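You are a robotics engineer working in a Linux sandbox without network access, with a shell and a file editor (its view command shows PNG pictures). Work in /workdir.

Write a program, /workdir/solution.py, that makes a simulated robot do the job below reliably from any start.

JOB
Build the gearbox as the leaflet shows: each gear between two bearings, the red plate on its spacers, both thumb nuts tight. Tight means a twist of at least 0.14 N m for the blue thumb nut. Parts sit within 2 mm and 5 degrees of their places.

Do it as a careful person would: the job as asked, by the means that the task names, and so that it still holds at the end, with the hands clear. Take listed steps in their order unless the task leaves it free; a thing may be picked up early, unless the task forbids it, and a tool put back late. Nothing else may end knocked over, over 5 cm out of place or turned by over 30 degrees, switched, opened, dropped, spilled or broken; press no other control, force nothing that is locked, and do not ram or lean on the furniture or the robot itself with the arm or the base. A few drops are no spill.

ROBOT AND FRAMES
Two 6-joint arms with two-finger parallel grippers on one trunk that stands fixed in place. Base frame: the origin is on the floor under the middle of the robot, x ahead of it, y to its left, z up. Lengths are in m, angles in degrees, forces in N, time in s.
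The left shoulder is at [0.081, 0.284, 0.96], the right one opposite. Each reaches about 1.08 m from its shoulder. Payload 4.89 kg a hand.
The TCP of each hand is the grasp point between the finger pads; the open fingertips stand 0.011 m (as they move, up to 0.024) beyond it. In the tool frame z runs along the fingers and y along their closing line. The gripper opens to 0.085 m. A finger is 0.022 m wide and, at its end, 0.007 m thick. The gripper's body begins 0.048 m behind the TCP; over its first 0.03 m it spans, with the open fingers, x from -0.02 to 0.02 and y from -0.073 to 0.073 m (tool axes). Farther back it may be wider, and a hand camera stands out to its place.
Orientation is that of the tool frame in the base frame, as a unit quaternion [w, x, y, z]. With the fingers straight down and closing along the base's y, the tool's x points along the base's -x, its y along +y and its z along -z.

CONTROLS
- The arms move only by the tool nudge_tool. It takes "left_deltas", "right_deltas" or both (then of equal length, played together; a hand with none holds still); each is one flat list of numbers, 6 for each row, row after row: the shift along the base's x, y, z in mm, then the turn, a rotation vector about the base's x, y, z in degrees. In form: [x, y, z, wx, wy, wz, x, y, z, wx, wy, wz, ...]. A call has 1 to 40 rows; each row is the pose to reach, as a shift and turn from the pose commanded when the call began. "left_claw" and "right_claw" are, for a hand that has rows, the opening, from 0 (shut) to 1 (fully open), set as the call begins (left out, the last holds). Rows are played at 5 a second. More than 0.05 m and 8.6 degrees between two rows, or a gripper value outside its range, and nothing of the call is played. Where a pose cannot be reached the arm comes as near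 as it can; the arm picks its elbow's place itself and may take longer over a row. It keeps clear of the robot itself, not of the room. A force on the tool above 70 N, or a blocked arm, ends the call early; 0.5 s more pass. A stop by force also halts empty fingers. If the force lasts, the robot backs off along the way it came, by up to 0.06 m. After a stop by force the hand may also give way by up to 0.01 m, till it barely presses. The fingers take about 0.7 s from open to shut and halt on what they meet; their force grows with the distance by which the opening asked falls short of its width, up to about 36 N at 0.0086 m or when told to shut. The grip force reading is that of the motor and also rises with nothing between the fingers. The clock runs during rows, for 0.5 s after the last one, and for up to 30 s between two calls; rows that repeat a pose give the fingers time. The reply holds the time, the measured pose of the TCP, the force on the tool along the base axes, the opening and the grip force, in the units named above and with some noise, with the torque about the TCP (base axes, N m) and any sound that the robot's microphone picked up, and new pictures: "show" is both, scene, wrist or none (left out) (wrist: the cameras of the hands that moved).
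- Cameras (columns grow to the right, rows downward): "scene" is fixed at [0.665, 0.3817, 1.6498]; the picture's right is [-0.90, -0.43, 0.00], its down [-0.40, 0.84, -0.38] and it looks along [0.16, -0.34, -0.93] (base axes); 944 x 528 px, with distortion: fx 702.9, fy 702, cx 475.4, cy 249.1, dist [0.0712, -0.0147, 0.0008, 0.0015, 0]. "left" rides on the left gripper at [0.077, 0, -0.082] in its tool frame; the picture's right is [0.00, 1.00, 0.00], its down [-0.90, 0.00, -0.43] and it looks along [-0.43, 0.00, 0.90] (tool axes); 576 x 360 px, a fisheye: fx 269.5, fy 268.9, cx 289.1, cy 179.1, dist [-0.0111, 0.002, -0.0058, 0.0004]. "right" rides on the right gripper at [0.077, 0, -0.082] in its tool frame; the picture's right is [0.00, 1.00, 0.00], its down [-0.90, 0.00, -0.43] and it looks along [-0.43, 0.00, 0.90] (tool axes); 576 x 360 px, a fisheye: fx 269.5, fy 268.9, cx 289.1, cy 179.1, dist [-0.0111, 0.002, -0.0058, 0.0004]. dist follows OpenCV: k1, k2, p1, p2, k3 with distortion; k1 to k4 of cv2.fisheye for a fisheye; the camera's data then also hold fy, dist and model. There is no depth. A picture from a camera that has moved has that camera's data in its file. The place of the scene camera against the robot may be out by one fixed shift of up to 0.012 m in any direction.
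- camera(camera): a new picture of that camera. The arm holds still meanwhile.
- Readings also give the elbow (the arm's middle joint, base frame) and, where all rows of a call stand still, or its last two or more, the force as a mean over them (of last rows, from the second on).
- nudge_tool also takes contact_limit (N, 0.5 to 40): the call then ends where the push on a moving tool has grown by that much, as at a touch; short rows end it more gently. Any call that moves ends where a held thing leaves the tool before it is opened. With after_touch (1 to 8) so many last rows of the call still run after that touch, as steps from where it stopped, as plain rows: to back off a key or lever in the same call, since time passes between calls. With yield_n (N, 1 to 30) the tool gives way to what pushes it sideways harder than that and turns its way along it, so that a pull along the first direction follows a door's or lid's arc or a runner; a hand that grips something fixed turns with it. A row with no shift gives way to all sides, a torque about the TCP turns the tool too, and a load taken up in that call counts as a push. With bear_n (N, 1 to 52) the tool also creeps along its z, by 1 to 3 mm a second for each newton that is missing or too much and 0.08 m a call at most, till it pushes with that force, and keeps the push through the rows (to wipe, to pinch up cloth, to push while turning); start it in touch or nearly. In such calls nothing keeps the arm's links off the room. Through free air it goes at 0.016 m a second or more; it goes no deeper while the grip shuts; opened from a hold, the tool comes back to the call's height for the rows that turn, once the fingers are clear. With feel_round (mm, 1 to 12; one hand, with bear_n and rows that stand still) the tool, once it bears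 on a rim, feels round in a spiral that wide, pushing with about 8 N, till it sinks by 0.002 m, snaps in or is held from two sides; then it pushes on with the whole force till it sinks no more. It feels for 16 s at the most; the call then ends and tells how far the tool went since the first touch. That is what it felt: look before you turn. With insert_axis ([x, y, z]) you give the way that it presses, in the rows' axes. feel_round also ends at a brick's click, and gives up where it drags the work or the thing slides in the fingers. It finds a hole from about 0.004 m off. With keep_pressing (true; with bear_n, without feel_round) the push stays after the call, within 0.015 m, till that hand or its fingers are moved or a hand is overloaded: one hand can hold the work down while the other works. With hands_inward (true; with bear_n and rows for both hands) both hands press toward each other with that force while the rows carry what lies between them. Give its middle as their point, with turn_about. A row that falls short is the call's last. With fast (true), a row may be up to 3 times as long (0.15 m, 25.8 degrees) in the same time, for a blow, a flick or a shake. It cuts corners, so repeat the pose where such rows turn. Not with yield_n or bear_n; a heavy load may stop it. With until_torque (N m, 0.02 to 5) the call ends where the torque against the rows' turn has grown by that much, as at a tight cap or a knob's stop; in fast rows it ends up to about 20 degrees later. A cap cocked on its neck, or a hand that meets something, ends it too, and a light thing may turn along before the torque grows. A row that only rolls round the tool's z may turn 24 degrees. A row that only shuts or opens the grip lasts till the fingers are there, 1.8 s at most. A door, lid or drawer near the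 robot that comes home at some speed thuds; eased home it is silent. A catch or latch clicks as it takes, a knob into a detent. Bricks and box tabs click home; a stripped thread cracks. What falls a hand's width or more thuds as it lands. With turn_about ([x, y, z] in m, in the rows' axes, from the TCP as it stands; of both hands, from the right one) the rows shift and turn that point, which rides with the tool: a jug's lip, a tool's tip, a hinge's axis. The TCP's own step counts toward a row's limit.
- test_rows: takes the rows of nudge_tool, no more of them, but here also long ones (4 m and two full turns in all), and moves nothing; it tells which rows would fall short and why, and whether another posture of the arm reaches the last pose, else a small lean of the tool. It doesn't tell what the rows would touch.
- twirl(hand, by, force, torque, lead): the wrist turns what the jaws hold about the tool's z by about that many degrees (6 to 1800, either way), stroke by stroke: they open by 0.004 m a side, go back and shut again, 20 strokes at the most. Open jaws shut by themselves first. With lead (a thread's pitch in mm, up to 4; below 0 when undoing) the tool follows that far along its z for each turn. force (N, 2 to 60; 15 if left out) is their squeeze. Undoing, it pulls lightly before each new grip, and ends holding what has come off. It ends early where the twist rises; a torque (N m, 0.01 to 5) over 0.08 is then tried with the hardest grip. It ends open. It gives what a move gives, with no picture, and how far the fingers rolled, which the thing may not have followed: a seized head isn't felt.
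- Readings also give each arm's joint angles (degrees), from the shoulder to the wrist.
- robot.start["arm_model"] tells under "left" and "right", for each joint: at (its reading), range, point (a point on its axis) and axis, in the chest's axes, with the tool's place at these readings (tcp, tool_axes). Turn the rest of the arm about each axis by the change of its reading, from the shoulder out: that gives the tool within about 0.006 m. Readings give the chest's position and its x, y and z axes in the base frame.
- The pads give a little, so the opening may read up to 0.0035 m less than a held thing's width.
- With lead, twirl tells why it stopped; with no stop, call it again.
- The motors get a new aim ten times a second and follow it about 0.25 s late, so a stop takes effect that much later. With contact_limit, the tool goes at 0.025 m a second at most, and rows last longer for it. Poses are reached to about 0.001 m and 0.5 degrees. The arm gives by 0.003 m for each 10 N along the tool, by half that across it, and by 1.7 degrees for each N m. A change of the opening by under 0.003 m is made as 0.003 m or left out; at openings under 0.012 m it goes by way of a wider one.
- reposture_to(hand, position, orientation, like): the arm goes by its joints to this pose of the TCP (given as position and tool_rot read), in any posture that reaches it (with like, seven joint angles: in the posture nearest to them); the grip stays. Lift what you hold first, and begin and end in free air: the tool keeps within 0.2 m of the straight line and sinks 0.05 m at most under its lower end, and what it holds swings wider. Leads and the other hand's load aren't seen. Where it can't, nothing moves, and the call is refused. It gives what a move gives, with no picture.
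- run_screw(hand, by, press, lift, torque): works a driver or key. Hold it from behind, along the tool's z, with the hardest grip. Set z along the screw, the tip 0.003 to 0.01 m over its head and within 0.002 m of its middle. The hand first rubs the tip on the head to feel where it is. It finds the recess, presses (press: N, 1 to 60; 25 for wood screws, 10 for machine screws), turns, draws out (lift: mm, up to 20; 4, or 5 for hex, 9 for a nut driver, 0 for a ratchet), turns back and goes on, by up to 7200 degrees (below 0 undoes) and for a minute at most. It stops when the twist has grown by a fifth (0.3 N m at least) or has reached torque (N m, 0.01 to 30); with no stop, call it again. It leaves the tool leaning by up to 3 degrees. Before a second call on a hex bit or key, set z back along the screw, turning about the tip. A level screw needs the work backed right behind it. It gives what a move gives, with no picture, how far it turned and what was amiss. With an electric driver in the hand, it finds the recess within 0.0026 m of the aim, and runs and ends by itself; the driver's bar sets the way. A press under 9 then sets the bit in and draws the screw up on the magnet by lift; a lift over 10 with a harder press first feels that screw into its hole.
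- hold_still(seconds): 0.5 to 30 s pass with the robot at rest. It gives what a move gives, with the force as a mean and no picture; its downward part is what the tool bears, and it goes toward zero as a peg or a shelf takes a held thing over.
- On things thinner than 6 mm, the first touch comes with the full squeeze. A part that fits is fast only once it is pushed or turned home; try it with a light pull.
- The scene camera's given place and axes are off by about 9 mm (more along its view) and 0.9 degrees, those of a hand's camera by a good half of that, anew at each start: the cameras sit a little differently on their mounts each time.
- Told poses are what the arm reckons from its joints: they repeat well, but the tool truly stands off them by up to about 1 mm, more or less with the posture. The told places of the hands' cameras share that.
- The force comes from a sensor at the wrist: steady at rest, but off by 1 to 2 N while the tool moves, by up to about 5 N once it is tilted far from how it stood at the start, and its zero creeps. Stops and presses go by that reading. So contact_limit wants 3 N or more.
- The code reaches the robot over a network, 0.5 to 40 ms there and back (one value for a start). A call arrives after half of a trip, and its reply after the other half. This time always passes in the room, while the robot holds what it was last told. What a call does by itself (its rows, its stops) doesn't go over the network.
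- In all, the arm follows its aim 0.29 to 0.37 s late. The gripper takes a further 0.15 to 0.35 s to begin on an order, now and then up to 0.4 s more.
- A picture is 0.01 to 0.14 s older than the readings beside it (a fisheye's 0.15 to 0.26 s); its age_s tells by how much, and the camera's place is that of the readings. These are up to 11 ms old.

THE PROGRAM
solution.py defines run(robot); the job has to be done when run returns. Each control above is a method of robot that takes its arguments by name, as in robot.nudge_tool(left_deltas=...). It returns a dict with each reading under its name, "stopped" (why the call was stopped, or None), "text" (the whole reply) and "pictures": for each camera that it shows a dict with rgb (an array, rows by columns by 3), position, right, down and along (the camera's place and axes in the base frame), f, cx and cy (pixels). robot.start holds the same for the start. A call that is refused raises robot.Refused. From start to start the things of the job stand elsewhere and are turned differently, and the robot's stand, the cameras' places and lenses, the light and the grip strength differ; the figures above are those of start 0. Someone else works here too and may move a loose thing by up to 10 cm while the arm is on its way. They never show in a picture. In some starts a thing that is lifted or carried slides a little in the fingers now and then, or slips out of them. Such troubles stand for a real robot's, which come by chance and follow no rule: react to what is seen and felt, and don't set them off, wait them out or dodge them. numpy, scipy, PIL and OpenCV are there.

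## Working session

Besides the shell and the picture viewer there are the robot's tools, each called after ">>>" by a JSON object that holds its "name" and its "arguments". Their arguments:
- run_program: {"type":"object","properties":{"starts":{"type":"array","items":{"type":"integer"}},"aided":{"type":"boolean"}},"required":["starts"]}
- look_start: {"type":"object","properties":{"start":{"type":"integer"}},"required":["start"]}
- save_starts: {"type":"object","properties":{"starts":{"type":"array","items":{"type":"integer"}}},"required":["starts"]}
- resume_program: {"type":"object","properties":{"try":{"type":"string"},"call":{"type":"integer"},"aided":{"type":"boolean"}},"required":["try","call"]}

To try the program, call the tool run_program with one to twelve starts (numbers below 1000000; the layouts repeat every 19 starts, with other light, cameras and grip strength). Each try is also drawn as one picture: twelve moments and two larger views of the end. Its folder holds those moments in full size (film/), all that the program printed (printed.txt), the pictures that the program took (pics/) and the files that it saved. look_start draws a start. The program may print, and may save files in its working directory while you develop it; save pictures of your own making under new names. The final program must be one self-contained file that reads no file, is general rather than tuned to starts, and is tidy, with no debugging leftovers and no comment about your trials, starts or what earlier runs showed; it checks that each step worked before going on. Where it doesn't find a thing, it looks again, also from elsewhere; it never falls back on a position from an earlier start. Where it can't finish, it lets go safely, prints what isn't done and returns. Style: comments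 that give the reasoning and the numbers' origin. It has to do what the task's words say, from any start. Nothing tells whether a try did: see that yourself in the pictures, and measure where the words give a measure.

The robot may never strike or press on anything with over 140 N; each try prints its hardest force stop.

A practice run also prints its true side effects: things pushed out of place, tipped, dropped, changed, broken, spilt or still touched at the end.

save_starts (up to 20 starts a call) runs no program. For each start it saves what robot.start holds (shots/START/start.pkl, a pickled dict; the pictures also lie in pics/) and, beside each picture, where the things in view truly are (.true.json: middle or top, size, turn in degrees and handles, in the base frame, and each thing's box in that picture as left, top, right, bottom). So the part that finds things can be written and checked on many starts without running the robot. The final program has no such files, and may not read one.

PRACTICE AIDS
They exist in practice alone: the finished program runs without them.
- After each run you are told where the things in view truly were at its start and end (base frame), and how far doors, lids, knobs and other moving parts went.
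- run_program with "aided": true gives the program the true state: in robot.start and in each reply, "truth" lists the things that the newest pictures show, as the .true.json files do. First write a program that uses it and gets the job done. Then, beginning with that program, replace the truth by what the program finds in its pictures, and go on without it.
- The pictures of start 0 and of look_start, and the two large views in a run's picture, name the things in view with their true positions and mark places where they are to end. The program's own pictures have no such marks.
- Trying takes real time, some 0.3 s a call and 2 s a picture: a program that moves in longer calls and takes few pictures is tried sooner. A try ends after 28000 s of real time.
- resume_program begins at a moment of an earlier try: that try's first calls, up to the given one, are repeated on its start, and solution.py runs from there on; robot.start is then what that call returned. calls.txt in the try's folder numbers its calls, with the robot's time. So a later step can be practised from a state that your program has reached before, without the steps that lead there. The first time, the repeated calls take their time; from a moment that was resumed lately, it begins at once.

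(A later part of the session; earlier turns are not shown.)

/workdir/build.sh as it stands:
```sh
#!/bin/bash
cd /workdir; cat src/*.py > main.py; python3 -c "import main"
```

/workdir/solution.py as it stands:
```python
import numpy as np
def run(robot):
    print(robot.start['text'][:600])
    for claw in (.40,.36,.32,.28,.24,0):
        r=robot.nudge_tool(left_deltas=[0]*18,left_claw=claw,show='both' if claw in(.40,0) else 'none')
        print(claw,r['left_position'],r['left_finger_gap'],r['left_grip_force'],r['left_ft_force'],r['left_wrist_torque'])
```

```bash
cd /workdir && sed -n 271,510p src/50_job.py; cat devrun.py mkdev.sh
```

```text
        arm, stance = self.upright_stance(step)
        try:
            return self.reach_for(arm, stance)
        except Trouble:  # it lies beside the post
            return False
        finally:
            self.release(arm, stance.opening)

    # ------------------------------------------------------------ handling

    def plan(self, step, part):
        """Straight to its place if one grip can do that.  Else to a free spot for a new grip:
        upright or, failing that, lying.  At worst the fingers disregard how it leans."""
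        terrain, firm, awkward = self.terrain(but=part), firm_holds(step), awkward_holds(step)
        plan = best_plan(self.arms, terrain, firm, part, [self.goal(step)], True)
        for holds, thing in (firm, part), (awkward, part), (awkward, part.squared()):
            for frames in UPRIGHT, LYING[::6]:
                plan = plan or best_plan(self.arms, terrain, holds, thing,
                                         self.rests(part.kind, frames, terrain), False)
        return plan

    def rests(self, kind, frames, terrain):
        """Where a part can be put aside.  The red plate goes back on its rails."""
        if kind is PLATE:
            return [Thing(PLATE, self.board.point(mm(-85, 0, 17)), self.base.frame)]
        return [Thing(kind, spot + kind.rest_height(frame[:, 2]) * UP, frame)
                for spot in free_spots(self.arms, terrain, self.board) for frame in frames]

    def choose(self, step):
        """A part for this step and a plan for it, after a survey if none is known.  One that has
        fallen on the base plate comes first, as it is in the way; then the credible and handy ones."""
        if not any(part.kind is step.kind for part in self.loose):
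            self.survey()
        parts = [part for part in self.loose if part.kind is step.kind]
        plans = [(plan, part) for part in parts for plan in [self.plan(step, part)] if plan]
        if not plans:
            self.doubts += parts
            raise Trouble(f"no {step.kind.name} was found that can be gripped")
        return min(plans, key=lambda pair: (
            not pair[1].is_over(self.base, np.zeros(3), mm(40, 95)), pair[1].belief < 0.6,
            not pair[0].final, pair[0].cost))

    def upright_stance(self, step):
        """An arm and a pose to grip a part on a post, with the hand as upright as it can be."""
        terrain = Terrain(self.board, [self.base, *self.built(but=step)])
        for lean in (0,) if step.kind is NUT else (0, -15, -30):
            hold = hold_for(step.kind, lean, *step.grips[0])
            arm, stance = min(((arm, best_stance(arm, terrain, hold, self.goal(step), mm(10)))
                               for arm in self.arms), key=lambda pair: pair[1].cost + 0.5 * (pair[0] is not self.arms[0]))
            if stance is not NOWHERE:
                return arm, stance
        raise Trouble(f"the {step.kind.name}'s place is out of reach")

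    def reach_for(self, arm, stance):
        """Come straight down to the pose and shut the fingers.  Tells whether the part is in them."""
        arm.go(*self.route(arm, stance.place, stance.frame), opening=stance.opening)
        arm.ease(stance.place, stance.frame)
        arm.go((stance.place, stance.frame), opening=0, settle=2)
        return arm.grips(stance.hold)

    def pick(self, plan, part):
        """Grip a part and ease it off its stand or peg.  What does not come freely is let go again."""
        arm, stance = plan.arm, plan.pick
        if not self.reach_for(arm, stance):
            self.doubts.append(part)
            raise Trouble(f"the fingers did not close on the {part.kind.name}")
        self.underway = True
        arm.ease(stance.place + 15 * MM * UP, stance.frame)
        arm.held = stance.hold
        self.loose.remove(part)

    def check_hold(self, arm, view):
        """Make sure that the part is still as it was gripped.  Pictures of a well held part are
        off by up to 1.3 mm and 8 degrees."""
        kind, expected = arm.held.kind, arm.in_hand()
        if not arm.grips(arm.held):
            raise Trouble(f"the {kind.name} slipped out of the fingers")
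        seen = locate_held(view, expected)
        if seen.quality([view]) > 0.45 and (np.linalg.norm(seen.centre - expected.centre) > 2 * MM
                                            or np.linalg.norm(turn_between(seen.frame, expected.frame)) > 11 * DEG):
            arm.held = Thing(kind, (seen.centre - arm.place) @ arm.frame, arm.frame.T @ seen.frame)
            raise Trouble(f"the {kind.name} slid in the fingers")

    def fit(self, plan, step):
        """Take the held part to its place and let it down until it is felt to be home."""
        arm, put = plan.arm, plan.put
        view = arm.look(*self.route(arm, put.place, put.frame))
        self.check_hold(arm, view)
        if step.kind is not PLATE:  # which hides the base plate
            self.track_base(arm, view)
        frame = self.base.frame @ plan.goal.frame.T @ put.frame
        home = self.goal(step).centre - frame @ arm.held.centre
        if np.linalg.norm((home - arm.place)[:2]) > 4 * MM:
            arm.go(*self.route(arm, home, frame))
        for x, y in PECKS:
            place = home + (x * np.cross(frame[:, 1], UP) + y * frame[:, 1]) * MM
            arm.ease(place + (step.engage + 4) * MM * UP, frame)
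            short = arm.feel(place, frame)
            if short < -4 * MM or not arm.grips(arm.held):
                break
            if short < max(step.slack * MM, put.early + 1.2 * MM):
                return self.release(arm, put.opening)
        raise Trouble(f"the {step.kind.name} did not go in")

    def set_down(self, arm, put, rest):
        arm.go(*self.route(arm, put.place, put.frame))
        arm.feel(put.place, put.frame)
        self.loose.append(rest)
        self.release(arm, put.opening)

    def put_aside(self, arm):
        """Stand the held part on a free spot; or, if that can't be done, lay it down as it hangs."""
        terrain = self.terrain()
        put, rest = min(((best_stance(arm, terrain, arm.held, rest, mm(7), mm(0, 2, 5, 12)), rest)
                         for rest in self.rests(arm.held.kind, UPRIGHT, terrain)), key=lambda pair: pair[0].cost)
        if put is NOWHERE:
            put = Stance(0, arm.held, rest.centre - arm.frame @ arm.held.centre, arm.frame, arm.opening + 7 * MM, 0)
        self.set_down(arm, put, rest)

    def recover(self):
        """Empty the hand and raise it."""
        arm = self.arms[0]
        if arm.held:
            arm.grip(0)
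            if arm.grips(arm.held):
                self.lift(arm, step=5 * MM)
                return self.put_aside(arm)
        self.release(arm, arm.opening + 7 * MM)

    def persist(self, action):
        """Do something; after trouble start it again, trusting nothing that was seen before."""
        for attempt in range(PATIENCE):
            try:
                if attempt:
                    self.recover()
                    self.loose = []
                return action()
            except Trouble as trouble:
                print("trouble:", trouble)
                self.troubles += 1
                if self.troubles > 3 * PATIENCE:
                    break
        raise Trouble("it failed too often")

    # ------------------------------------------------------------ the steps

    def place(self, step):
        """Fetch a part and fit it, with new grips on the way if need be."""
        if self.underway:  # the last try may have shifted the base plate, or dropped the part home
            if step.kind is not PLATE:
                self.resight(self.arms[0], DOWN)
            if self.is_home(step):
                self.underway = False
                return self.placed.append(step)
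        for _ in range(4):
            plan, part = self.choose(step)
            if step.kind is PLATE:
                self.resight(plan.arm, plan.put.frame)
            seen = self.inspect(plan.arm, part, yaw_and_swing(plan.pick.frame)[0])
            self.loose[self.loose.index(part)] = seen
            plan = self.plan(step, seen)
            if not plan:
                raise Trouble(f"the {step.kind.name} can't be gripped as it lies")
            self.pick(plan, seen)
            if plan.final:
                break
            self.set_down(plan.arm, plan.put, plan.goal)
        else:
            raise Trouble(f"no grip takes the {step.kind.name} to its place")
        self.fit(plan, step)
        self.placed.append(step)
        if step.kind is not NUT and not self.is_home(step):  # a nut is felt for when it is tightened
            self.placed.remove(step)
            raise Trouble(f"the {step.kind.name} is not in its place")
        self.underway = False

    def grip_nut(self, step):
        """Grip a nut on its post with the hand upright.  Returns the arm, and how far the nut
        still is from the plate, which the shut fingers first feel on its top."""
        arm, stance = self.upright_stance(step)
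        offset = stance.place - self.goal(step).centre
        self.resight(arm, stance.frame)
        # The fingers drag the loose gearbox onto their axis, so they aim towards where it first stood.
        centre = self.goal(step).centre
        centre += np.clip(self.first_base.point(mm(0, step.y, step.z)) - centre, -1.5 * MM, 1.5 * MM)
        top = centre + (NUT.half + tip_reach(0)) * UP
        arm.go(*self.route(arm, top, stance.frame), opening=0)
        rise = arm.feel(top, stance.frame)
        self.lift(arm)
        if not self.reach_for(arm, stance._replace(place=centre + offset + rise * UP)):
            self.placed.remove(step)
            raise Trouble("the thumb nut is not on its post")
        return arm, THREAD + rise

    def tighten(self, step):
        """Screw a nut down.  It counts as tight when it is felt to be on the plate and then
        stands the twist once more."""
        stiff = False
        for _ in range(4):
            arm, left = self.grip_nut(step)
            down, twist = left < 1.5 * MM, float(np.interp(arm.squeeze, *TWISTS))
            if stiff and not down:  # it jammed on its way: back it off by a turn
                arm.screw(-1, PITCH)
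            stiff = arm.screw(max(left / PITCH, 0) + 0.2, PITCH, torque=twist)
            self.lift(arm)
            if down and stiff:
                return self.tightened.append(step)
        raise Trouble("the thumb nut did not screw down")

    def undone(self):
        """What is left to do, in order: a method and its step."""
        return ([(self.place, step) for step in STEPS if step not in self.placed]
                + [(self.tighten, step) for step in STEPS if step.kind is NUT and step not in self.tightened])

    def advance(self):
        method, step = self.undone()[0]
        method(step)


def run(robot):
    job = Job(robot)
    try:
        job.prepare()
        while job.undone():
            job.persist(job.advance)
    except Trouble as trouble:
        print("giving up:", trouble)
    try:
        if job.undone() and job.base:
            job.recover()
        job.park(job.arms[0])
    except Trouble as trouble:
        print("the hand could not be taken clear:", trouble)
    undone = [f"{method.__name__} {step.kind.name}" for method, step in job.undone()]
    print("not done: " + ", ".join(undone) if undone else "the gearbox is built")
"""dev wrapper: logs views and events around main.Job"""
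import sys,pickle,time,inspect,numpy as np,cv2,importlib.util,os,shutil
def load(path):
    spec=importlib.util.spec_from_file_location('main',path);M=importlib.util.module_from_spec(spec);sys.modules['main']=M;spec.loader.exec_module(M);return M
def T3(t): return (t.kind.name,t.centre.copy(),t.frame.copy())
class Stop(Exception): pass
def wrap(M,robot,stop_after=None,patience=12,drop=0,tmax=2400,until=None,only=None):
    np.set_printoptions(suppress=True,linewidth=200)
    M.PATIENCE=patience;MM=M.MM;DEG=M.DEG;log=open('log.pkl','wb');ev=open('events.txt','w');S=dict(n=0,job=None,truth={})
    def E(*a):
        t=S['job'].arms[0].reply['t'] if S['job'] else 0
        if t>tmax and a[0]!='PRINT': raise Stop
        print('%d %.0f'%(S['n'],t),*a,file=ev,flush=True)
    oc=M.Arm._call
    def _call(self,control,**o):
        r=oc(self,control,**o);S['n']+=1
        ex=[l for l in self.reply['text'].split('\n') if not l.startswith(('t:','left','right','chest','stops so far')) and 'changed by as much' not in l]
        if ex or 'hand' in o: E('  call',self.name,[x[:160] for x in ex],np.round(self.place,4),self.reply[self.name+'_wrist_torque'] if 'hand' in o else '')
        return r
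    M.Arm._call=_call
    ol=M.Arm.look
    def look(self,*a,**k):
        v=ol(self,*a,**k);j=S['job'];pic=dict(self.reply['pictures'][self.name]);pic['rgb']=cv2.imencode('.png',pic['rgb'])[1]
        tag=[f.function for f in inspect.stack(0) if f.function in('prepare','calibrate','survey','inspect','fit','is_home','tighten','place','set_down','track_base','resight')][0]
        v.n=S['n']
        pickle.dump(dict(n=S['n'],tag=tag,hand=self.name,picture=pic,place=self.place.copy(),frame=self.frame.copy(),opening=self.opening,offset=self.offset.copy(),
            mount=(self.camera_at,self.camera_axes),held=self.held and T3(self.held),base=j.base and T3(j.base),board=j.board and T3(j.board),placed=[M.STEPS.index(s) for s in j.placed],
            loose=[T3(t) for t in j.loose],truth=self.reply.get('truth')),log);log.flush()
        return v
    M.Arm.look=look
    def err(th,reply):
        T=[t for t in reply.get('truth') or [] if t['name'].split()[-1]==th.kind.name.split()[-1] or th.kind.name=='spacer' and 'spacer' in t['name']]
        if not T: return ''
        t=min(T,key=lambda t:np.linalg.norm(t['centre']-th.centre));return 'err %s tilt %s'%(np.round((th.centre-t['centre'])/MM,1),t['tilt'])
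    def hook(cls,name,after):
        o=getattr(cls,name)
        def f(self,*a,**k):
            r=o(self,*a,**k);x=after(self,r,*a,**k);return r if x is None else x
        setattr(cls,name,f)
    oi=M.Job.__init__
    def init(self,r): oi(self,r);S['job']=self
    M.Job.__init__=init
    hook(M.Job,'calibrate',lambda s,r,arm:E('cal',arm.name,np.round(r.centre/MM,2),'yaw %.2f'%(M.yaw_of(r.frame)/DEG),np.round(arm.camera_at/MM,1)))
    def sv(s,r):
        E('survey','; '.join('%s %s %.0f'%(''.join(w[0] for w in t.kind.name.split()),np.round(t.centre/MM).astype(int),M.tilt_of(t.frame)/DEG) for t in s.loose))
        if stop_after=='survey': raise Stop
    hook(M.Job,'survey',sv)
    hook(M.Job,'inspect',lambda s,r,arm,part,yaw:E('inspect',arm.name,r.kind.name,np.round(r.centre/MM,1),'tilt %.1f'%(M.tilt_of(r.frame)/DEG),'moved',np.round((r.centre-part.centre)/MM,1),err(r,arm.reply)))
    hook(M.Job,'pick',lambda s,r,plan,part:E('pick',plan.arm.name,'grip %.0f'%plan.arm.reply[plan.arm.name+'_grip_force'],'lean %.0f'%(np.arcsin(np.clip(plan.pick.hold.frame[0,2],-1,1))/DEG),'cost %.1f'%plan.cost,plan.final,'gap',plan.arm.opening))
    hook(M.Arm,'feel',lambda s,r,place,frame:E(' feel %.1f'%(r/MM),'lat',np.round((s.place-place)[:2]/MM,1),s.reply[s.name+'_ft_force'],'' if s.reply['stopped'] else 'NO TOUCH'))
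    olh=M.locate_held
    def lh(view,part):
        r=olh(view,part);E(' held',np.round((r.centre-part.centre)@view.frame/MM,1),'%.1f'%(M.turn_between(part.frame,r.frame)@view.frame[:,1]/DEG),'q %.2f/%.2f'%(r.quality([view]),part.quality([view])),err(part,view.arm.reply));return r
    M.locate_held=lh
    ot=M.Job.track_base
    def tb(s,arm,view):
        b=s.base;r=ot(s,arm,view);E(' base',np.round((s.base.centre-b.centre)[:2]/MM,2),np.round(s.base.centre[:2]/MM,2),'yaw %.2f'%(M.yaw_of(s.base.frame)/DEG),'LOST' if s.base is b else '');return r
    M.Job.track_base=tb
    def ih(s,r,step):
        E('home',step.kind.name,step.y,step.z,r,err(s.goal(step),s.arms[0].reply))
    hook(M.Job,'is_home',ih)
    rng=np.random.default_rng(int(robot.start['pictures']['right']['rgb'].sum()))
    of=M.Job.fit
    def fit(s,plan,step):
        if rng.random()<drop and (only is None or step.kind.name in only):
            arm=plan.arm;poses=[];last=(arm.place,arm.frame)
            for stop in s.route(arm,plan.put.place,plan.put.frame): poses+=[last]*bool(poses)+arm.leg(last,stop,.045);last=stop
            poses+=[last];k=rng.integers(min(2,len(poses)-1),len(poses))
            arm.go(*s.route(arm,*poses[k]));E('LETGO',step.kind.name,np.round(arm.in_hand().centre/MM))
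            arm.move(poses[min(k+3,len(poses)-1)],opening=arm.opening+.008,settle=2)
            raise M.Trouble('let go on purpose')
        return of(s,plan,step)
    M.Job.fit=fit
    oa=M.Job.advance
    def adv(s):
        if until and len(s.placed)>=until: raise Stop
        return oa(s)
    M.Job.advance=adv
    M.print=lambda *a:(E('PRINT',*a),print('[%d]'%S['n'],*a))
    t0=time.time()
    try: M.run(robot)
    except Stop: pass
    print('real %.0f s, sim %.0f s'%(time.time()-t0,S['job'].arms[0].reply['t']))
#!/bin/bash
# usage: mkdev.sh "wrap options"
cd /workdir; ./build.sh || exit 1; mkdir -p frozen; f=frozen/main_$(date +%d%H%M%S).py; cp main.py $f
cat > solution.py <<EOF
import sys; sys.path.insert(0,'/workdir')
import devrun
def run(robot): devrun.wrap(devrun.load('/workdir/$f'),robot,$1)
EOF
```

```bash
cd /workdir && export OMP_NUM_THREADS=1 OPENBLAS_NUM_THREADS=1 && cat mk_true.py t_rescue.py dropset.py t_drops.py t_plan.py; ls drops | wc -l; ls runs | tail -30
```

```text
# true poses (azimuth fitted) of tilted things
from dropset import *
import os
out=pickle.load(open('drops_true.pkl','rb')) if os.path.exists('drops_true.pkl') else {}
ims=[]
for name,D,j,t,k,others in cases(sys.argv[1:] or ['*']):
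    key=(name,t['name'],tuple(t['centre']));c=tc(t)
    if key in out: continue
    rs=sorted(D['survey'],key=lambda r:np.linalg.norm(r['place']+r['frame']@r['mount'][0]-c))[:6]
    V=nearest_views([view(r) for r in rs],c)
    tilt=t['tilt'] if not k.either_way else min(t['tilt'],abs(180-t['tilt']))
    best=(-9,)
    for f in leaning(tilt,36 if 3<tilt<177 else 1):
        cc,ff=refine(V,k,c,f,FREE[:3],(1.5,1,1))
        s=match(V,k,cc,ff)-np.linalg.norm(cc-c)/MM*.02
        if s>best[0]: best=(s,cc,ff)
    cc,ff=refine(V,k,best[1],best[2],LEVEL if 3<tilt<177 else FREE[:3],(1.5,1,1))
    out[key]=(cc,ff)
    if tilt>5:
        print(name,short(k),tilt,'q %.2f'%Thing(k,cc,ff).quality(V),np.round((cc-c)/MM,1))
        if 'gear' in k.name or k is NUT:
            for v in V: ims.append(draw(M,v,k,cc,ff,40,180))
            cv2.putText(ims[-4],name[4:],(2,14),0,.5,(255,255,0),1)
pickle.dump(out,open('drops_true.pkl','wb'));sheet(ims,8,'v/pics.png')
# plans for true poses of dropped parts
from dropset import *
TR=pickle.load(open('drops_true.pkl','rb'))
for name,D,j,t,k,others in cases(sys.argv[1:] or ['*']):
    key=(name,t['name'],tuple(t['centre']))
    if key not in TR: continue
    p=Thing(k,*TR[key]);rel=(p.centre-j.base.centre)@j.base.frame/MM
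    if t['tilt']<3 and not(abs(rel[0])<45 and abs(rel[1])<100): continue
    j.leaflet=j.find_leaflet([view(r) for r in D['survey']])
    j.loose=others+[p];st=[s for s in STEPS if s.kind is k and s not in j.placed][0];t0=time.time();pl=j.plan(st,p)
    line='%-16s %-3s %-16s tilt %3d '%(name,short(k),np.round(rel).astype(int),t['tilt'])
    if pl:
        line+='cost %.1f %s hold %s ax %s pick tilt %.0f cl %.0f open %.0f put tilt %.0f early %.0f goal %.0f'%(pl.cost,pl.final,np.round((pl.pick.hold.centre-tip_reach(width_of(pl.pick.hold))*UP)/MM,1),np.round(pl.pick.hold.frame[:,2],1),tilt_of(pl.pick.frame)/DEG,np.arcsin(pl.pick.frame[2,1])/DEG,(pl.pick.opening-width_of(pl.pick.hold))/MM,tilt_of(pl.put.frame)/DEG,pl.put.early/MM,tilt_of(pl.goal.frame)/DEG)
    else: line+='NONE'
    print(line,'%.0fs'%(time.time()-t0),flush=True)
from logs import *
import sys,time
class R: pass
rob=R();rob.start=pickle.load(open('/workdir/shots/1/start.pkl','rb'))
def kind_by(t): return PLATE if 'top plate' in t['name'] else kind_of(M,t['name'])
def tc(t):
    k=kind_by(t);return np.array(t['centre'])+(mm(0,0,2)*np.cos(t['tilt']*DEG) if k is NUT else mm(0,0,4.5) if k is PLATE else 0)
def cases(pats):
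    for f in sorted(sum((glob.glob('/workdir/drops/'+p+'.pkl') for p in pats),[])):
        D=pickle.load(open(f,'rb'));j=job_at(D['survey'][-1]);j.arms=[Arm(rob,'right'),Arm(rob,'left')]
        for t in D['new']:
            k=kind_by(t);others=[]
            for u in D['truth']:
                ku=kind_by(u)
                if ku and u is not t and not(u['name']==t['name'] and u['centre']==t['centre']):
                    th=Thing(ku,tc(u),turn(UP*(u['yaw']+90)*DEG))
                    if not any(b.kind is ku and np.linalg.norm(b.centre-th.centre)<.004 for b in j.built()) and not any(th.is_like(o) for o in others): others.append(th)
            yield f.split('/')[-1][:-4],D,j,t,k,others
def short(k): return ''.join(w[0] for w in k.name.split())
from dropset import *
out={}
for name,D,j,t,k,others in cases(sys.argv[1:] or ['*']):
    t0=time.time();V=[view(r) for r in D['survey']]
    j.leaflet=j.find_leaflet(V)
    for v in V: v.erase([*j.built(),*[o for o in others if o.kind is PLATE or SEARCH_ORDER.index(o.kind)<SEARCH_ORDER.index(k)]])
    Q=[];ol=M.locate
    def loc(*a):
        p,q=ol(*a);Q.append((p,q));return p,q
    M.locate=loc;count=sum(s.kind is k and s not in j.placed for s in STEPS);F=j.search(V,k,count);M.locate=ol
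    c=tc(t);rel=(c-j.base.centre)@j.base.frame/MM
    near=[(p,q) for p,q in Q if np.linalg.norm(p.centre-c)<.012];false=max([q for p,q in Q if not any(np.linalg.norm(p.centre-o)<.012 for o in [c]+[o.centre for o in others if o.kind is k])],default=0)
    line='%-16s %-3s %-16s tilt %3d %s'%(name,short(k),np.round(rel).astype(int),t['tilt'],'BASE' if abs(rel[0])<45 and abs(rel[1])<100 else '    ')
    if near:
        p,q=max(near,key=lambda a:a[1]);ti=tilt_of(p.frame)/DEG if k.either_way else np.arccos(p.frame[2,2])/DEG;tt=min(t['tilt'],180-t['tilt']) if k.either_way else t['tilt']
        line+=' q %.2f err %.1f dtilt %3d %s false %.2f'%(q,np.linalg.norm(p.centre-c)/MM,ti-tt,'listed' if p in F else 'LOST  ',false)
        j.loose=others+[p];st=[s for s in STEPS if s.kind is k and s not in j.placed][0];pl=j.plan(st,p)
        line+=' plan '+('%.1f %s'%(pl.cost,pl.final) if pl else 'NONE');out[name,t['name']]=(p.centre,p.frame)
    else: line+=' MISSED false %.2f'%false
    print(line,'%.0fs'%(time.time()-t0),flush=True)
pickle.dump(out,open('drops_found.pkl','wb'))
import data,main as M,numpy as np,time,pickle,sys
from main import *
class R: pass
def truth_things(T):
    out=[]
    for t in T:
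        kind=data.kind_of(M,t['name']);c=np.array(t['centre'])
        if kind: out.append(Thing(kind,c,np.eye(3)));out[-1].t=t
        elif 'top plate' in t['name']: out.append(Thing(PLATE,c+[0,0,.005],np.eye(3)))
    return out
if __name__=='__main__':
  MT=pickle.load(open('mounts.pkl','rb'))
  for k in map(int,sys.argv[1:]):
    r=R();r.start=pickle.load(open(f'shots/{k}/start.pkl','rb'));arms=[Arm(r,'right'),Arm(r,'left')]
    T,b,V,_=data.views(k,M,MT[k]);loose=truth_things(T);t0=time.time()
    board=Thing(BOARD,b,np.eye(3));fixed=[Thing(FIXTURES,b,np.eye(3)),Thing(BASE,b+[.035,0,.008],np.eye(3))];base=fixed[1]
    for th in loose:
        if th.kind is not PLATE and th.t['tilt']:
            vs=[v for v in V if isinstance(v.tag,tuple) and list(v.tag[1])==list(th.t['centre'])]
            f,q=locate(vs,th.kind,th.centre,Terrain(board,[]));print('   ',th.kind.name,th.t['tilt'],round(tilt_of(f.frame)/DEG,1),np.round((f.centre-th.centre)/MM,1),round(q,2));th.frame=f.frame
    line=''
    for st in STEPS:
        goal=Thing(st.kind,base.point(mm(0,st.y,st.z)),base.frame)
        for rep in range(3):
            ps=[]
            for p in loose:
                if p.kind is st.kind:
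                    te=Terrain(board,fixed+[o for o in loose if o is not p])
                    pl=best_plan(arms,te,st,p,[goal],True)
                    if not pl:
                        goals=[Thing(p.kind,s+p.kind.length*UP,np.eye(3)) for s in free_spots(arms,te,board)]
                        pl=best_plan(arms,te,st,p,goals,False)
                    if pl: ps.append((pl.cost+20*(not pl.final),pl,p))
            if not ps: line+=' NONE:'+st.kind.name;break
            _,pl,p=min(ps,key=lambda a:a[0]);loose.remove(p)
            lean=np.degrees(np.arctan2(pl.hold.frame[0,2],-pl.hold.frame[2,2]))
            line+=' %s%s%s%.0f/%.0f'%(st.kind.name[0]+st.kind.name.split()[-1][0],'' if pl.final else '~',pl.arm.name[0].upper(),lean+0,pl.cost)
            if pl.final: fixed.append(goal);break
            loose.append(Thing(p.kind,pl.put.place+pl.put.frame@pl.hold.centre,np.eye(3)))
    print(k,line,'%.0fs'%(time.time()-t0),flush=True)
156
025_start36
025_start37
025_start38
025_start39
025_start40
026_start1
026_start10
026_start11
026_start12
026_start2
026_start3
026_start4
026_start5
026_start6
026_start7
026_start8
026_start9
027_start1
027_start10
027_start11
027_start12
027_start2
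027_start3
027_start4
027_start5
027_start6
027_start7
027_start8
027_start9
028_start2
```

```bash
cd /workdir && export OMP_NUM_THREADS=1 OPENBLAS_NUM_THREADS=1 && ./build.sh && (timeout 570 python3 mk_true.py '027_*' | tail -50)
```

```text
027_start10_124 sb 28 q 0.92 [-0.1 -0.3  0.2]
027_start11_220 sg 46 q 1.07 [-1.   0.9 -0.3]
027_start11_275 lb 23 q 1.04 [-1.1  0.2 -0.3]
027_start11_331 sb 27 q 1.02 [-0.   0.8 -1. ]
027_start11_437 tn 180 q 0.97 [-0.3  0.5 -0.9]
027_start11_481 tn 43 q 0.96 [-0.7 -1.  -0.6]
027_start12_164 lg 26 q 0.77 [-0.6 -1.1  0.2]
027_start12_191 lg 26 q 0.70 [-0.4  0.  -0.6]
027_start12_218 lg 46 q 0.65 [-0.9 -0.5  0.5]
027_start12_289 sb 31 q 0.88 [ 0. -0. -1.]
027_start1_086 mg 34 q 1.00 [0.9 0.6 0.1]
027_start1_126 sg 46 q 1.07 [-0.6  0.9  1.3]
027_start3_138 lg 26 q 0.53 [ 0.4 -0.3  0.5]
027_start3_166 lg 26 q 0.95 [ 0.7 -0.7 -0.5]
027_start4_113 mg 49 q 0.72 [-0.8  0.8  0.1]
027_start5_184 lb 69 q 0.44 [0.8 0.5 0.5]
027_start6_139 lg 26 q 0.81 [-0.7  0.   1. ]
027_start8_151 sb 18 q 1.06 [ 0.3  0.7 -0.6]
027_start8_205 mg 34 q 1.15 [-0.2  0.4 -0.8]
027_start8_232 mg 35 q 1.13 [-0.4  1.2 -0.2]
027_start8_258 mg 34 q 1.24 [ 0.1  1.1 -0.3]
027_start8_368 lg 22 q 0.77 [ 0.4  0.9 -0.1]
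027_start8_753 tn 151 q 0.81 [-0.   1.8 -0.2]
027_start8_795 tn 90 q 0.98 [-0.2  2.4 -0.5]
027_start8_795 tn 90 q 0.84 [ 1.6  1.5 -1.3]
027_start8_853 tn 180 q 0.82 [0.  0.7 0.2]
027_start8_883 tn 180 q 0.63 [0.5 0.3 0.2]
027_start9_113 lg 90 q 0.71 [ 0.1 -0.7 -0.6]
027_start9_357 sb 90 q 0.54 [-0.4 -0.6  2. ]
```

```bash
cd /workdir && export OMP_NUM_THREADS=1 OPENBLAS_NUM_THREADS=1 && (timeout 570 python3 t_rescue.py '027_*' | tail -70)
```

```text
027_start10_100  sb  [-15  83   4]    tilt   0 cost 0.5 True hold [0.  0.  0.3] ax [ 0.  0. -1.] pick tilt 0 cl 0 open 12 put tilt 0 early 0 goal 0 0s
027_start10_124  sb  [-9 95  0]       tilt  28 cost 1.7 True hold [0.  0.  0.3] ax [ 0.  0. -1.] pick tilt 28 cl 0 open 12 put tilt 0 early 0 goal 0 0s
027_start11_119  sb  [-27  75   4]    tilt   0 cost 0.5 True hold [0.  0.  0.3] ax [ 0.  0. -1.] pick tilt 0 cl 0 open 12 put tilt 0 early 0 goal 0 0s
027_start11_143  sb  [-27  74   4]    tilt   0 cost 1.5 True hold [0.  0.  0.3] ax [ 0.  0. -1.] pick tilt 0 cl 0 open 12 put tilt 0 early 0 goal 0 0s
027_start11_167  sb  [-24  77   4]    tilt   0 cost 0.5 True hold [0.  0.  0.3] ax [ 0.  0. -1.] pick tilt 0 cl 0 open 12 put tilt 0 early 0 goal 0 0s
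027_start11_220  sg  [ 24 188   5]    tilt  46 cost 1.9 True hold [ 0.   0.  -5.5] ax [ 0.  0. -1.] pick tilt 46 cl 0 open 12 put tilt 0 early 0 goal 0 0s
027_start11_275  lb  [-19 -96   1]    tilt  23 cost 2.2 True hold [ 0.4  0.  -1.5] ax [-0.2  0.  -1. ] pick tilt 33 cl 4 open 12 put tilt 10 early 0 goal 0 0s
027_start11_331  sb  [-29  93   0]    tilt  27 cost 3.6 True hold [0.  0.  0.3] ax [ 0.  0. -1.] pick tilt 27 cl 0 open 12 put tilt 0 early 0 goal 0 0s
027_start11_437  tn  [72 23 -3]       tilt 180 NONE 11s
027_start11_481  tn  [-118    1    3] tilt  43 cost 2.5 True hold [ 0.4  0.  -4.6] ax [-0.3  0.  -1. ] pick tilt 28 cl 0 open 12 put tilt 15 early 0 goal 0 0s
027_start12_164  lg  [163  32   1]    tilt 154 cost 8.1 True hold [-1.3  0.  -2.5] ax [ 0.6  0.  -0.8] pick tilt 25 cl 16 open 12 put tilt 40 early 0 goal 0 0s
027_start12_191  lg  [131 -25   0]    tilt 154 cost 9.2 True hold [-1.5  0.  -2.7] ax [ 0.8  0.  -0.6] pick tilt 27 cl 9 open 12 put tilt 50 early 0 goal 0 0s
027_start12_218  lg  [118  39   7]    tilt 134 cost 11.4 True hold [-0.9  0.   0.3] ax [ 0.9  0.  -0.3] pick tilt 24 cl -0 open 12 put tilt 70 early 0 goal 0 0s
027_start12_289  sb  [28 92  0]       tilt  31 cost 3.7 True hold [0.  0.  0.3] ax [ 0.  0. -1.] pick tilt 31 cl 0 open 12 put tilt 0 early 0 goal 0 0s
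027_start12_317  sb  [15 76  4]       tilt   0 cost 3.5 False hold [ 8.5  0.  -3. ] ax [ 0.  0. -1.] pick tilt 0 cl 0 open 12 put tilt 0 early 0 goal 0 5s
027_start1_086   mg  [ 27 107   7]    tilt 146 cost 0.7 True hold [ 0.   0.  -5.5] ax [ 0.  0. -1.] pick tilt 34 cl 0 open 12 put tilt 0 early 0 goal 0 0s
027_start1_126   sg  [128 197  -2]    tilt  46 cost 5.1 True hold [-0.3  0.   0.9] ax [ 0.3  0.  -0.9] pick tilt 26 cl 0 open 12 put tilt 20 early 0 goal 0 1s
027_start2_090   sb  [-18  74   4]    tilt 180 cost 2.9 True hold [0.2 0.  0.3] ax [-0.1  0.  -1. ] pick tilt 5 cl 0 open 12 put tilt 5 early 2 goal 0 0s
027_start2_138   sb  [-17  69   4]    tilt 180 cost 4.9 True hold [0.2 0.  0.3] ax [-0.1  0.  -1. ] pick tilt 5 cl 0 open 12 put tilt 5 early 2 goal 0 0s
027_start2_162   sb  [-18  65   5]    tilt 180 cost 0.6 True hold [0.  0.  0.3] ax [ 0.  0. -1.] pick tilt 0 cl 0 open 12 put tilt 0 early 0 goal 0 0s
027_start2_210   sb  [-20  69   4]    tilt 180 cost 0.6 True hold [0.  0.  0.3] ax [ 0.  0. -1.] pick tilt 0 cl 0 open 12 put tilt 0 early 0 goal 0 0s
027_start2_235   sb  [-20  64   4]    tilt 180 cost 0.6 True hold [0.  0.  0.3] ax [ 0.  0. -1.] pick tilt 0 cl 0 open 12 put tilt 0 early 0 goal 0 0s
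027_start2_305   sb  [-18  63   4]    tilt 180 cost 0.7 True hold [0.  0.  0.3] ax [ 0.  0. -1.] pick tilt 0 cl 0 open 12 put tilt 0 early 0 goal 0 0s
027_start2_330   sb  [-21  70   3]    tilt 180 cost 3.0 True hold [0.2 0.  0.3] ax [-0.1  0.  -1. ] pick tilt 5 cl 0 open 12 put tilt 5 early 2 goal 0 0s
027_start3_138   lg  [  23 -135    9] tilt  26 cost 0.9 True hold [ 0.   0.  -5.5] ax [ 0.  0. -1.] pick tilt 26 cl -9 open 12 put tilt 0 early 0 goal 0 0s
027_start3_166   lg  [ 93 -96   8]    tilt 154 cost 4.0 True hold [ 0.2  0.  -5.6] ax [-0.5  0.  -0.9] pick tilt 4 cl -0 open 12 put tilt 30 early 0 goal 0 0s
027_start3_261   sb  [-27 116  -5]    tilt 180 cost 1.6 True hold [ 0.   0.  -1.5] ax [ 0.  0. -1.] pick tilt 0 cl 0 open 12 put tilt 0 early 0 goal 0 0s
027_start3_324   s   [-43  -3   6]    tilt   0 cost 3.5 True hold [ 0.  0. -4.] ax [ 0.  0. -1.] pick tilt 0 cl 0 open 12 put tilt 0 early 0 goal 0 1s
027_start4_085   mg  [29 95  9]       tilt   0 cost 0.5 True hold [ 0.   0.  -5.5] ax [ 0.  0. -1.] pick tilt 0 cl 0 open 12 put tilt 0 early 0 goal 0 0s
027_start4_113   mg  [22 44 18]       tilt  49 cost 7.9 True hold [-0.4  0.  -5.6] ax [ 0.7  0.  -0.7] pick tilt 8 cl -8 open 12 put tilt 45 early 0 goal 0 0s
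027_start4_333   tn  [20 49 47]       tilt   0 cost 0.9 True hold [ 0.   0.  -4.5] ax [ 0.  0. -1.] pick tilt 0 cl 0 open 12 put tilt 0 early 0 goal 0 0s
027_start5_184   lb  [ -8 -68  15]    tilt 111 cost 6.1 False hold [-8.5  0.  -5.5] ax [-1.   0.  -0.3] pick tilt 11 cl -9 open 12 put tilt 15 early 0 goal 90 13s
027_start6_139   lg  [173  22   1]    tilt 154 cost 7.9 True hold [-0.4  0.  -5.6] ax [ 0.7  0.  -0.7] pick tilt 22 cl 9 open 12 put tilt 45 early 0 goal 0 0s
027_start7_242   s   [  8 -71  13]    tilt   0 NONE 21s
027_start7_351   s   [ -1 -77  42]    tilt   3 cost 7.0 True hold [ 0.3  0.  -4. ] ax [-0.1  0.  -1. ] pick tilt 7 cl 3 open 12 put tilt 5 early 0 goal 0 1s
027_start7_351   s   [  3 -67  14]    tilt   0 NONE 22s
027_start8_096   lb  [  -2 -197   -4] tilt 180 cost 0.2 True hold [0.  0.  0.3] ax [ 0.  0. -1.] pick tilt 0 cl 0 open 12 put tilt 0 early 0 goal 0 0s
027_start8_151   sb  [-16  36   7]    tilt  18 cost 0.9 True hold [0.  0.  0.3] ax [ 0.  0. -1.] pick tilt 18 cl -3 open 12 put tilt 0 early 0 goal 0 0s
027_start8_205   mg  [ 36 134   7]    tilt  34 cost 0.9 True hold [-0.   0.  -5.5] ax [ 0.1  0.  -1. ] pick tilt 29 cl 0 open 12 put tilt 5 early 0 goal 0 0s
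027_start8_232   mg  [213 124  -1]    tilt  35 cost 1.9 True hold [ 0.  0. -2.] ax [ 0.  0. -1.] pick tilt 35 cl -6 open 12 put tilt 0 early 0 goal 0 0s
027_start8_258   mg  [212 115  -1]    tilt  34 cost 1.9 True hold [ 0.   0.  -5.5] ax [ 0.  0. -1.] pick tilt 34 cl 6 open 12 put tilt 0 early 0 goal 0 0s
027_start8_326   sg  [ 17 100   8]    tilt   0 cost 1.6 True hold [ 0.   0.  -5.5] ax [ 0.  0. -1.] pick tilt 0 cl 0 open 12 put tilt 0 early 0 goal 0 0s
027_start8_368   lg  [  0 -38  19]    tilt  22 cost 0.4 True hold [ 0.   0.  -5.5] ax [ 0.  0. -1.] pick tilt 22 cl 0 open 12 put tilt 0 early 0 goal 0 0s
027_start8_500   lb  [  -1 -148   -4] tilt 180 cost 0.2 True hold [ 0.   0.  -1.5] ax [ 0.  0. -1.] pick tilt 0 cl 0 open 12 put tilt 0 early 0 goal 0 0s
027_start8_753   tn  [-98  50   1]    tilt 151 cost 3.4 False hold [ 1.7  0.  -0.5] ax [0.5 0.  0.9] pick tilt 1 cl 0 open 12 put tilt 60 early 2 goal 90 12s
027_start8_795   tn  [-136  -10    3] tilt  90 cost 6.5 True hold [0.5 0.  0.9] ax [-0.5  0.  -0.9] pick tilt 60 cl -0 open 12 put tilt 30 early 0 goal 0 0s
027_start8_795   tn  [ 62 -49   2]    tilt  90 cost 13.6 False hold [-1.5  0.  -6. ] ax [ 1.  0. -0.] pick tilt 10 cl 10 open 12 put tilt 0 early 0 goal 90 0s
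027_start8_853   tn  [-78 -62  -2]    tilt 180 cost 4.7 False hold [-8.   0.  -1.8] ax [-0.9  0.   0.5] pick tilt 60 cl 0 open 12 put tilt 30 early 2 goal 90 15s
027_start8_883   tn  [  0 -77  43]    tilt 180 cost 3.4 False hold [-8.4  0.  -4.6] ax [-1.   0.   0.3] pick tilt 75 cl -0 open 12 put tilt 15 early 0 goal 90 10s
027_start9_113   lg  [ 54 -28  18]    tilt  90 cost 10.1 True hold [-0.8  0.   0.6] ax [ 0.8  0.  -0.6] pick tilt 35 cl 0 open 12 put tilt 55 early 0 goal 0 0s
027_start9_280   sb  [-30  77   3]    tilt   0 cost 1.3 True hold [ 0.   0.  -1.5] ax [ 0.  0. -1.] pick tilt 0 cl 0 open 12 put tilt 0 early 0 goal 0 0s
027_start9_307   sb  [-23  75   4]    tilt   0 cost 2.7 True hold [0.  0.  0.3] ax [ 0.  0. -1.] pick tilt 0 cl 0 open 12 put tilt 0 early 0 goal 0 0s
027_start9_330   sb  [-28  64   3]    tilt   0 cost 3.9 True hold [0.2 0.  0.3] ax [-0.1  0.  -1. ] pick tilt 5 cl 0 open 12 put tilt 5 early 0 goal 0 1s
027_start9_357   sb  [-46  76   5]    tilt  90 cost 8.7 True hold [-1.6  0.  -0.4] ax [ 0.7  0.  -0.7] pick tilt 45 cl 0 open 12 put tilt 45 early 2 goal 0 0s
```

```bash
cd /workdir && ./mkdev.sh "drop=0.6,only=['red plate'],until=12,tmax=2400" && cat solution.py
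```

```text
import sys; sys.path.insert(0,'/workdir')
import devrun
def run(robot): devrun.wrap(devrun.load('/workdir/frozen/main_26012429.py'),robot,drop=0.6,only=['red plate'],until=12,tmax=2400)
```

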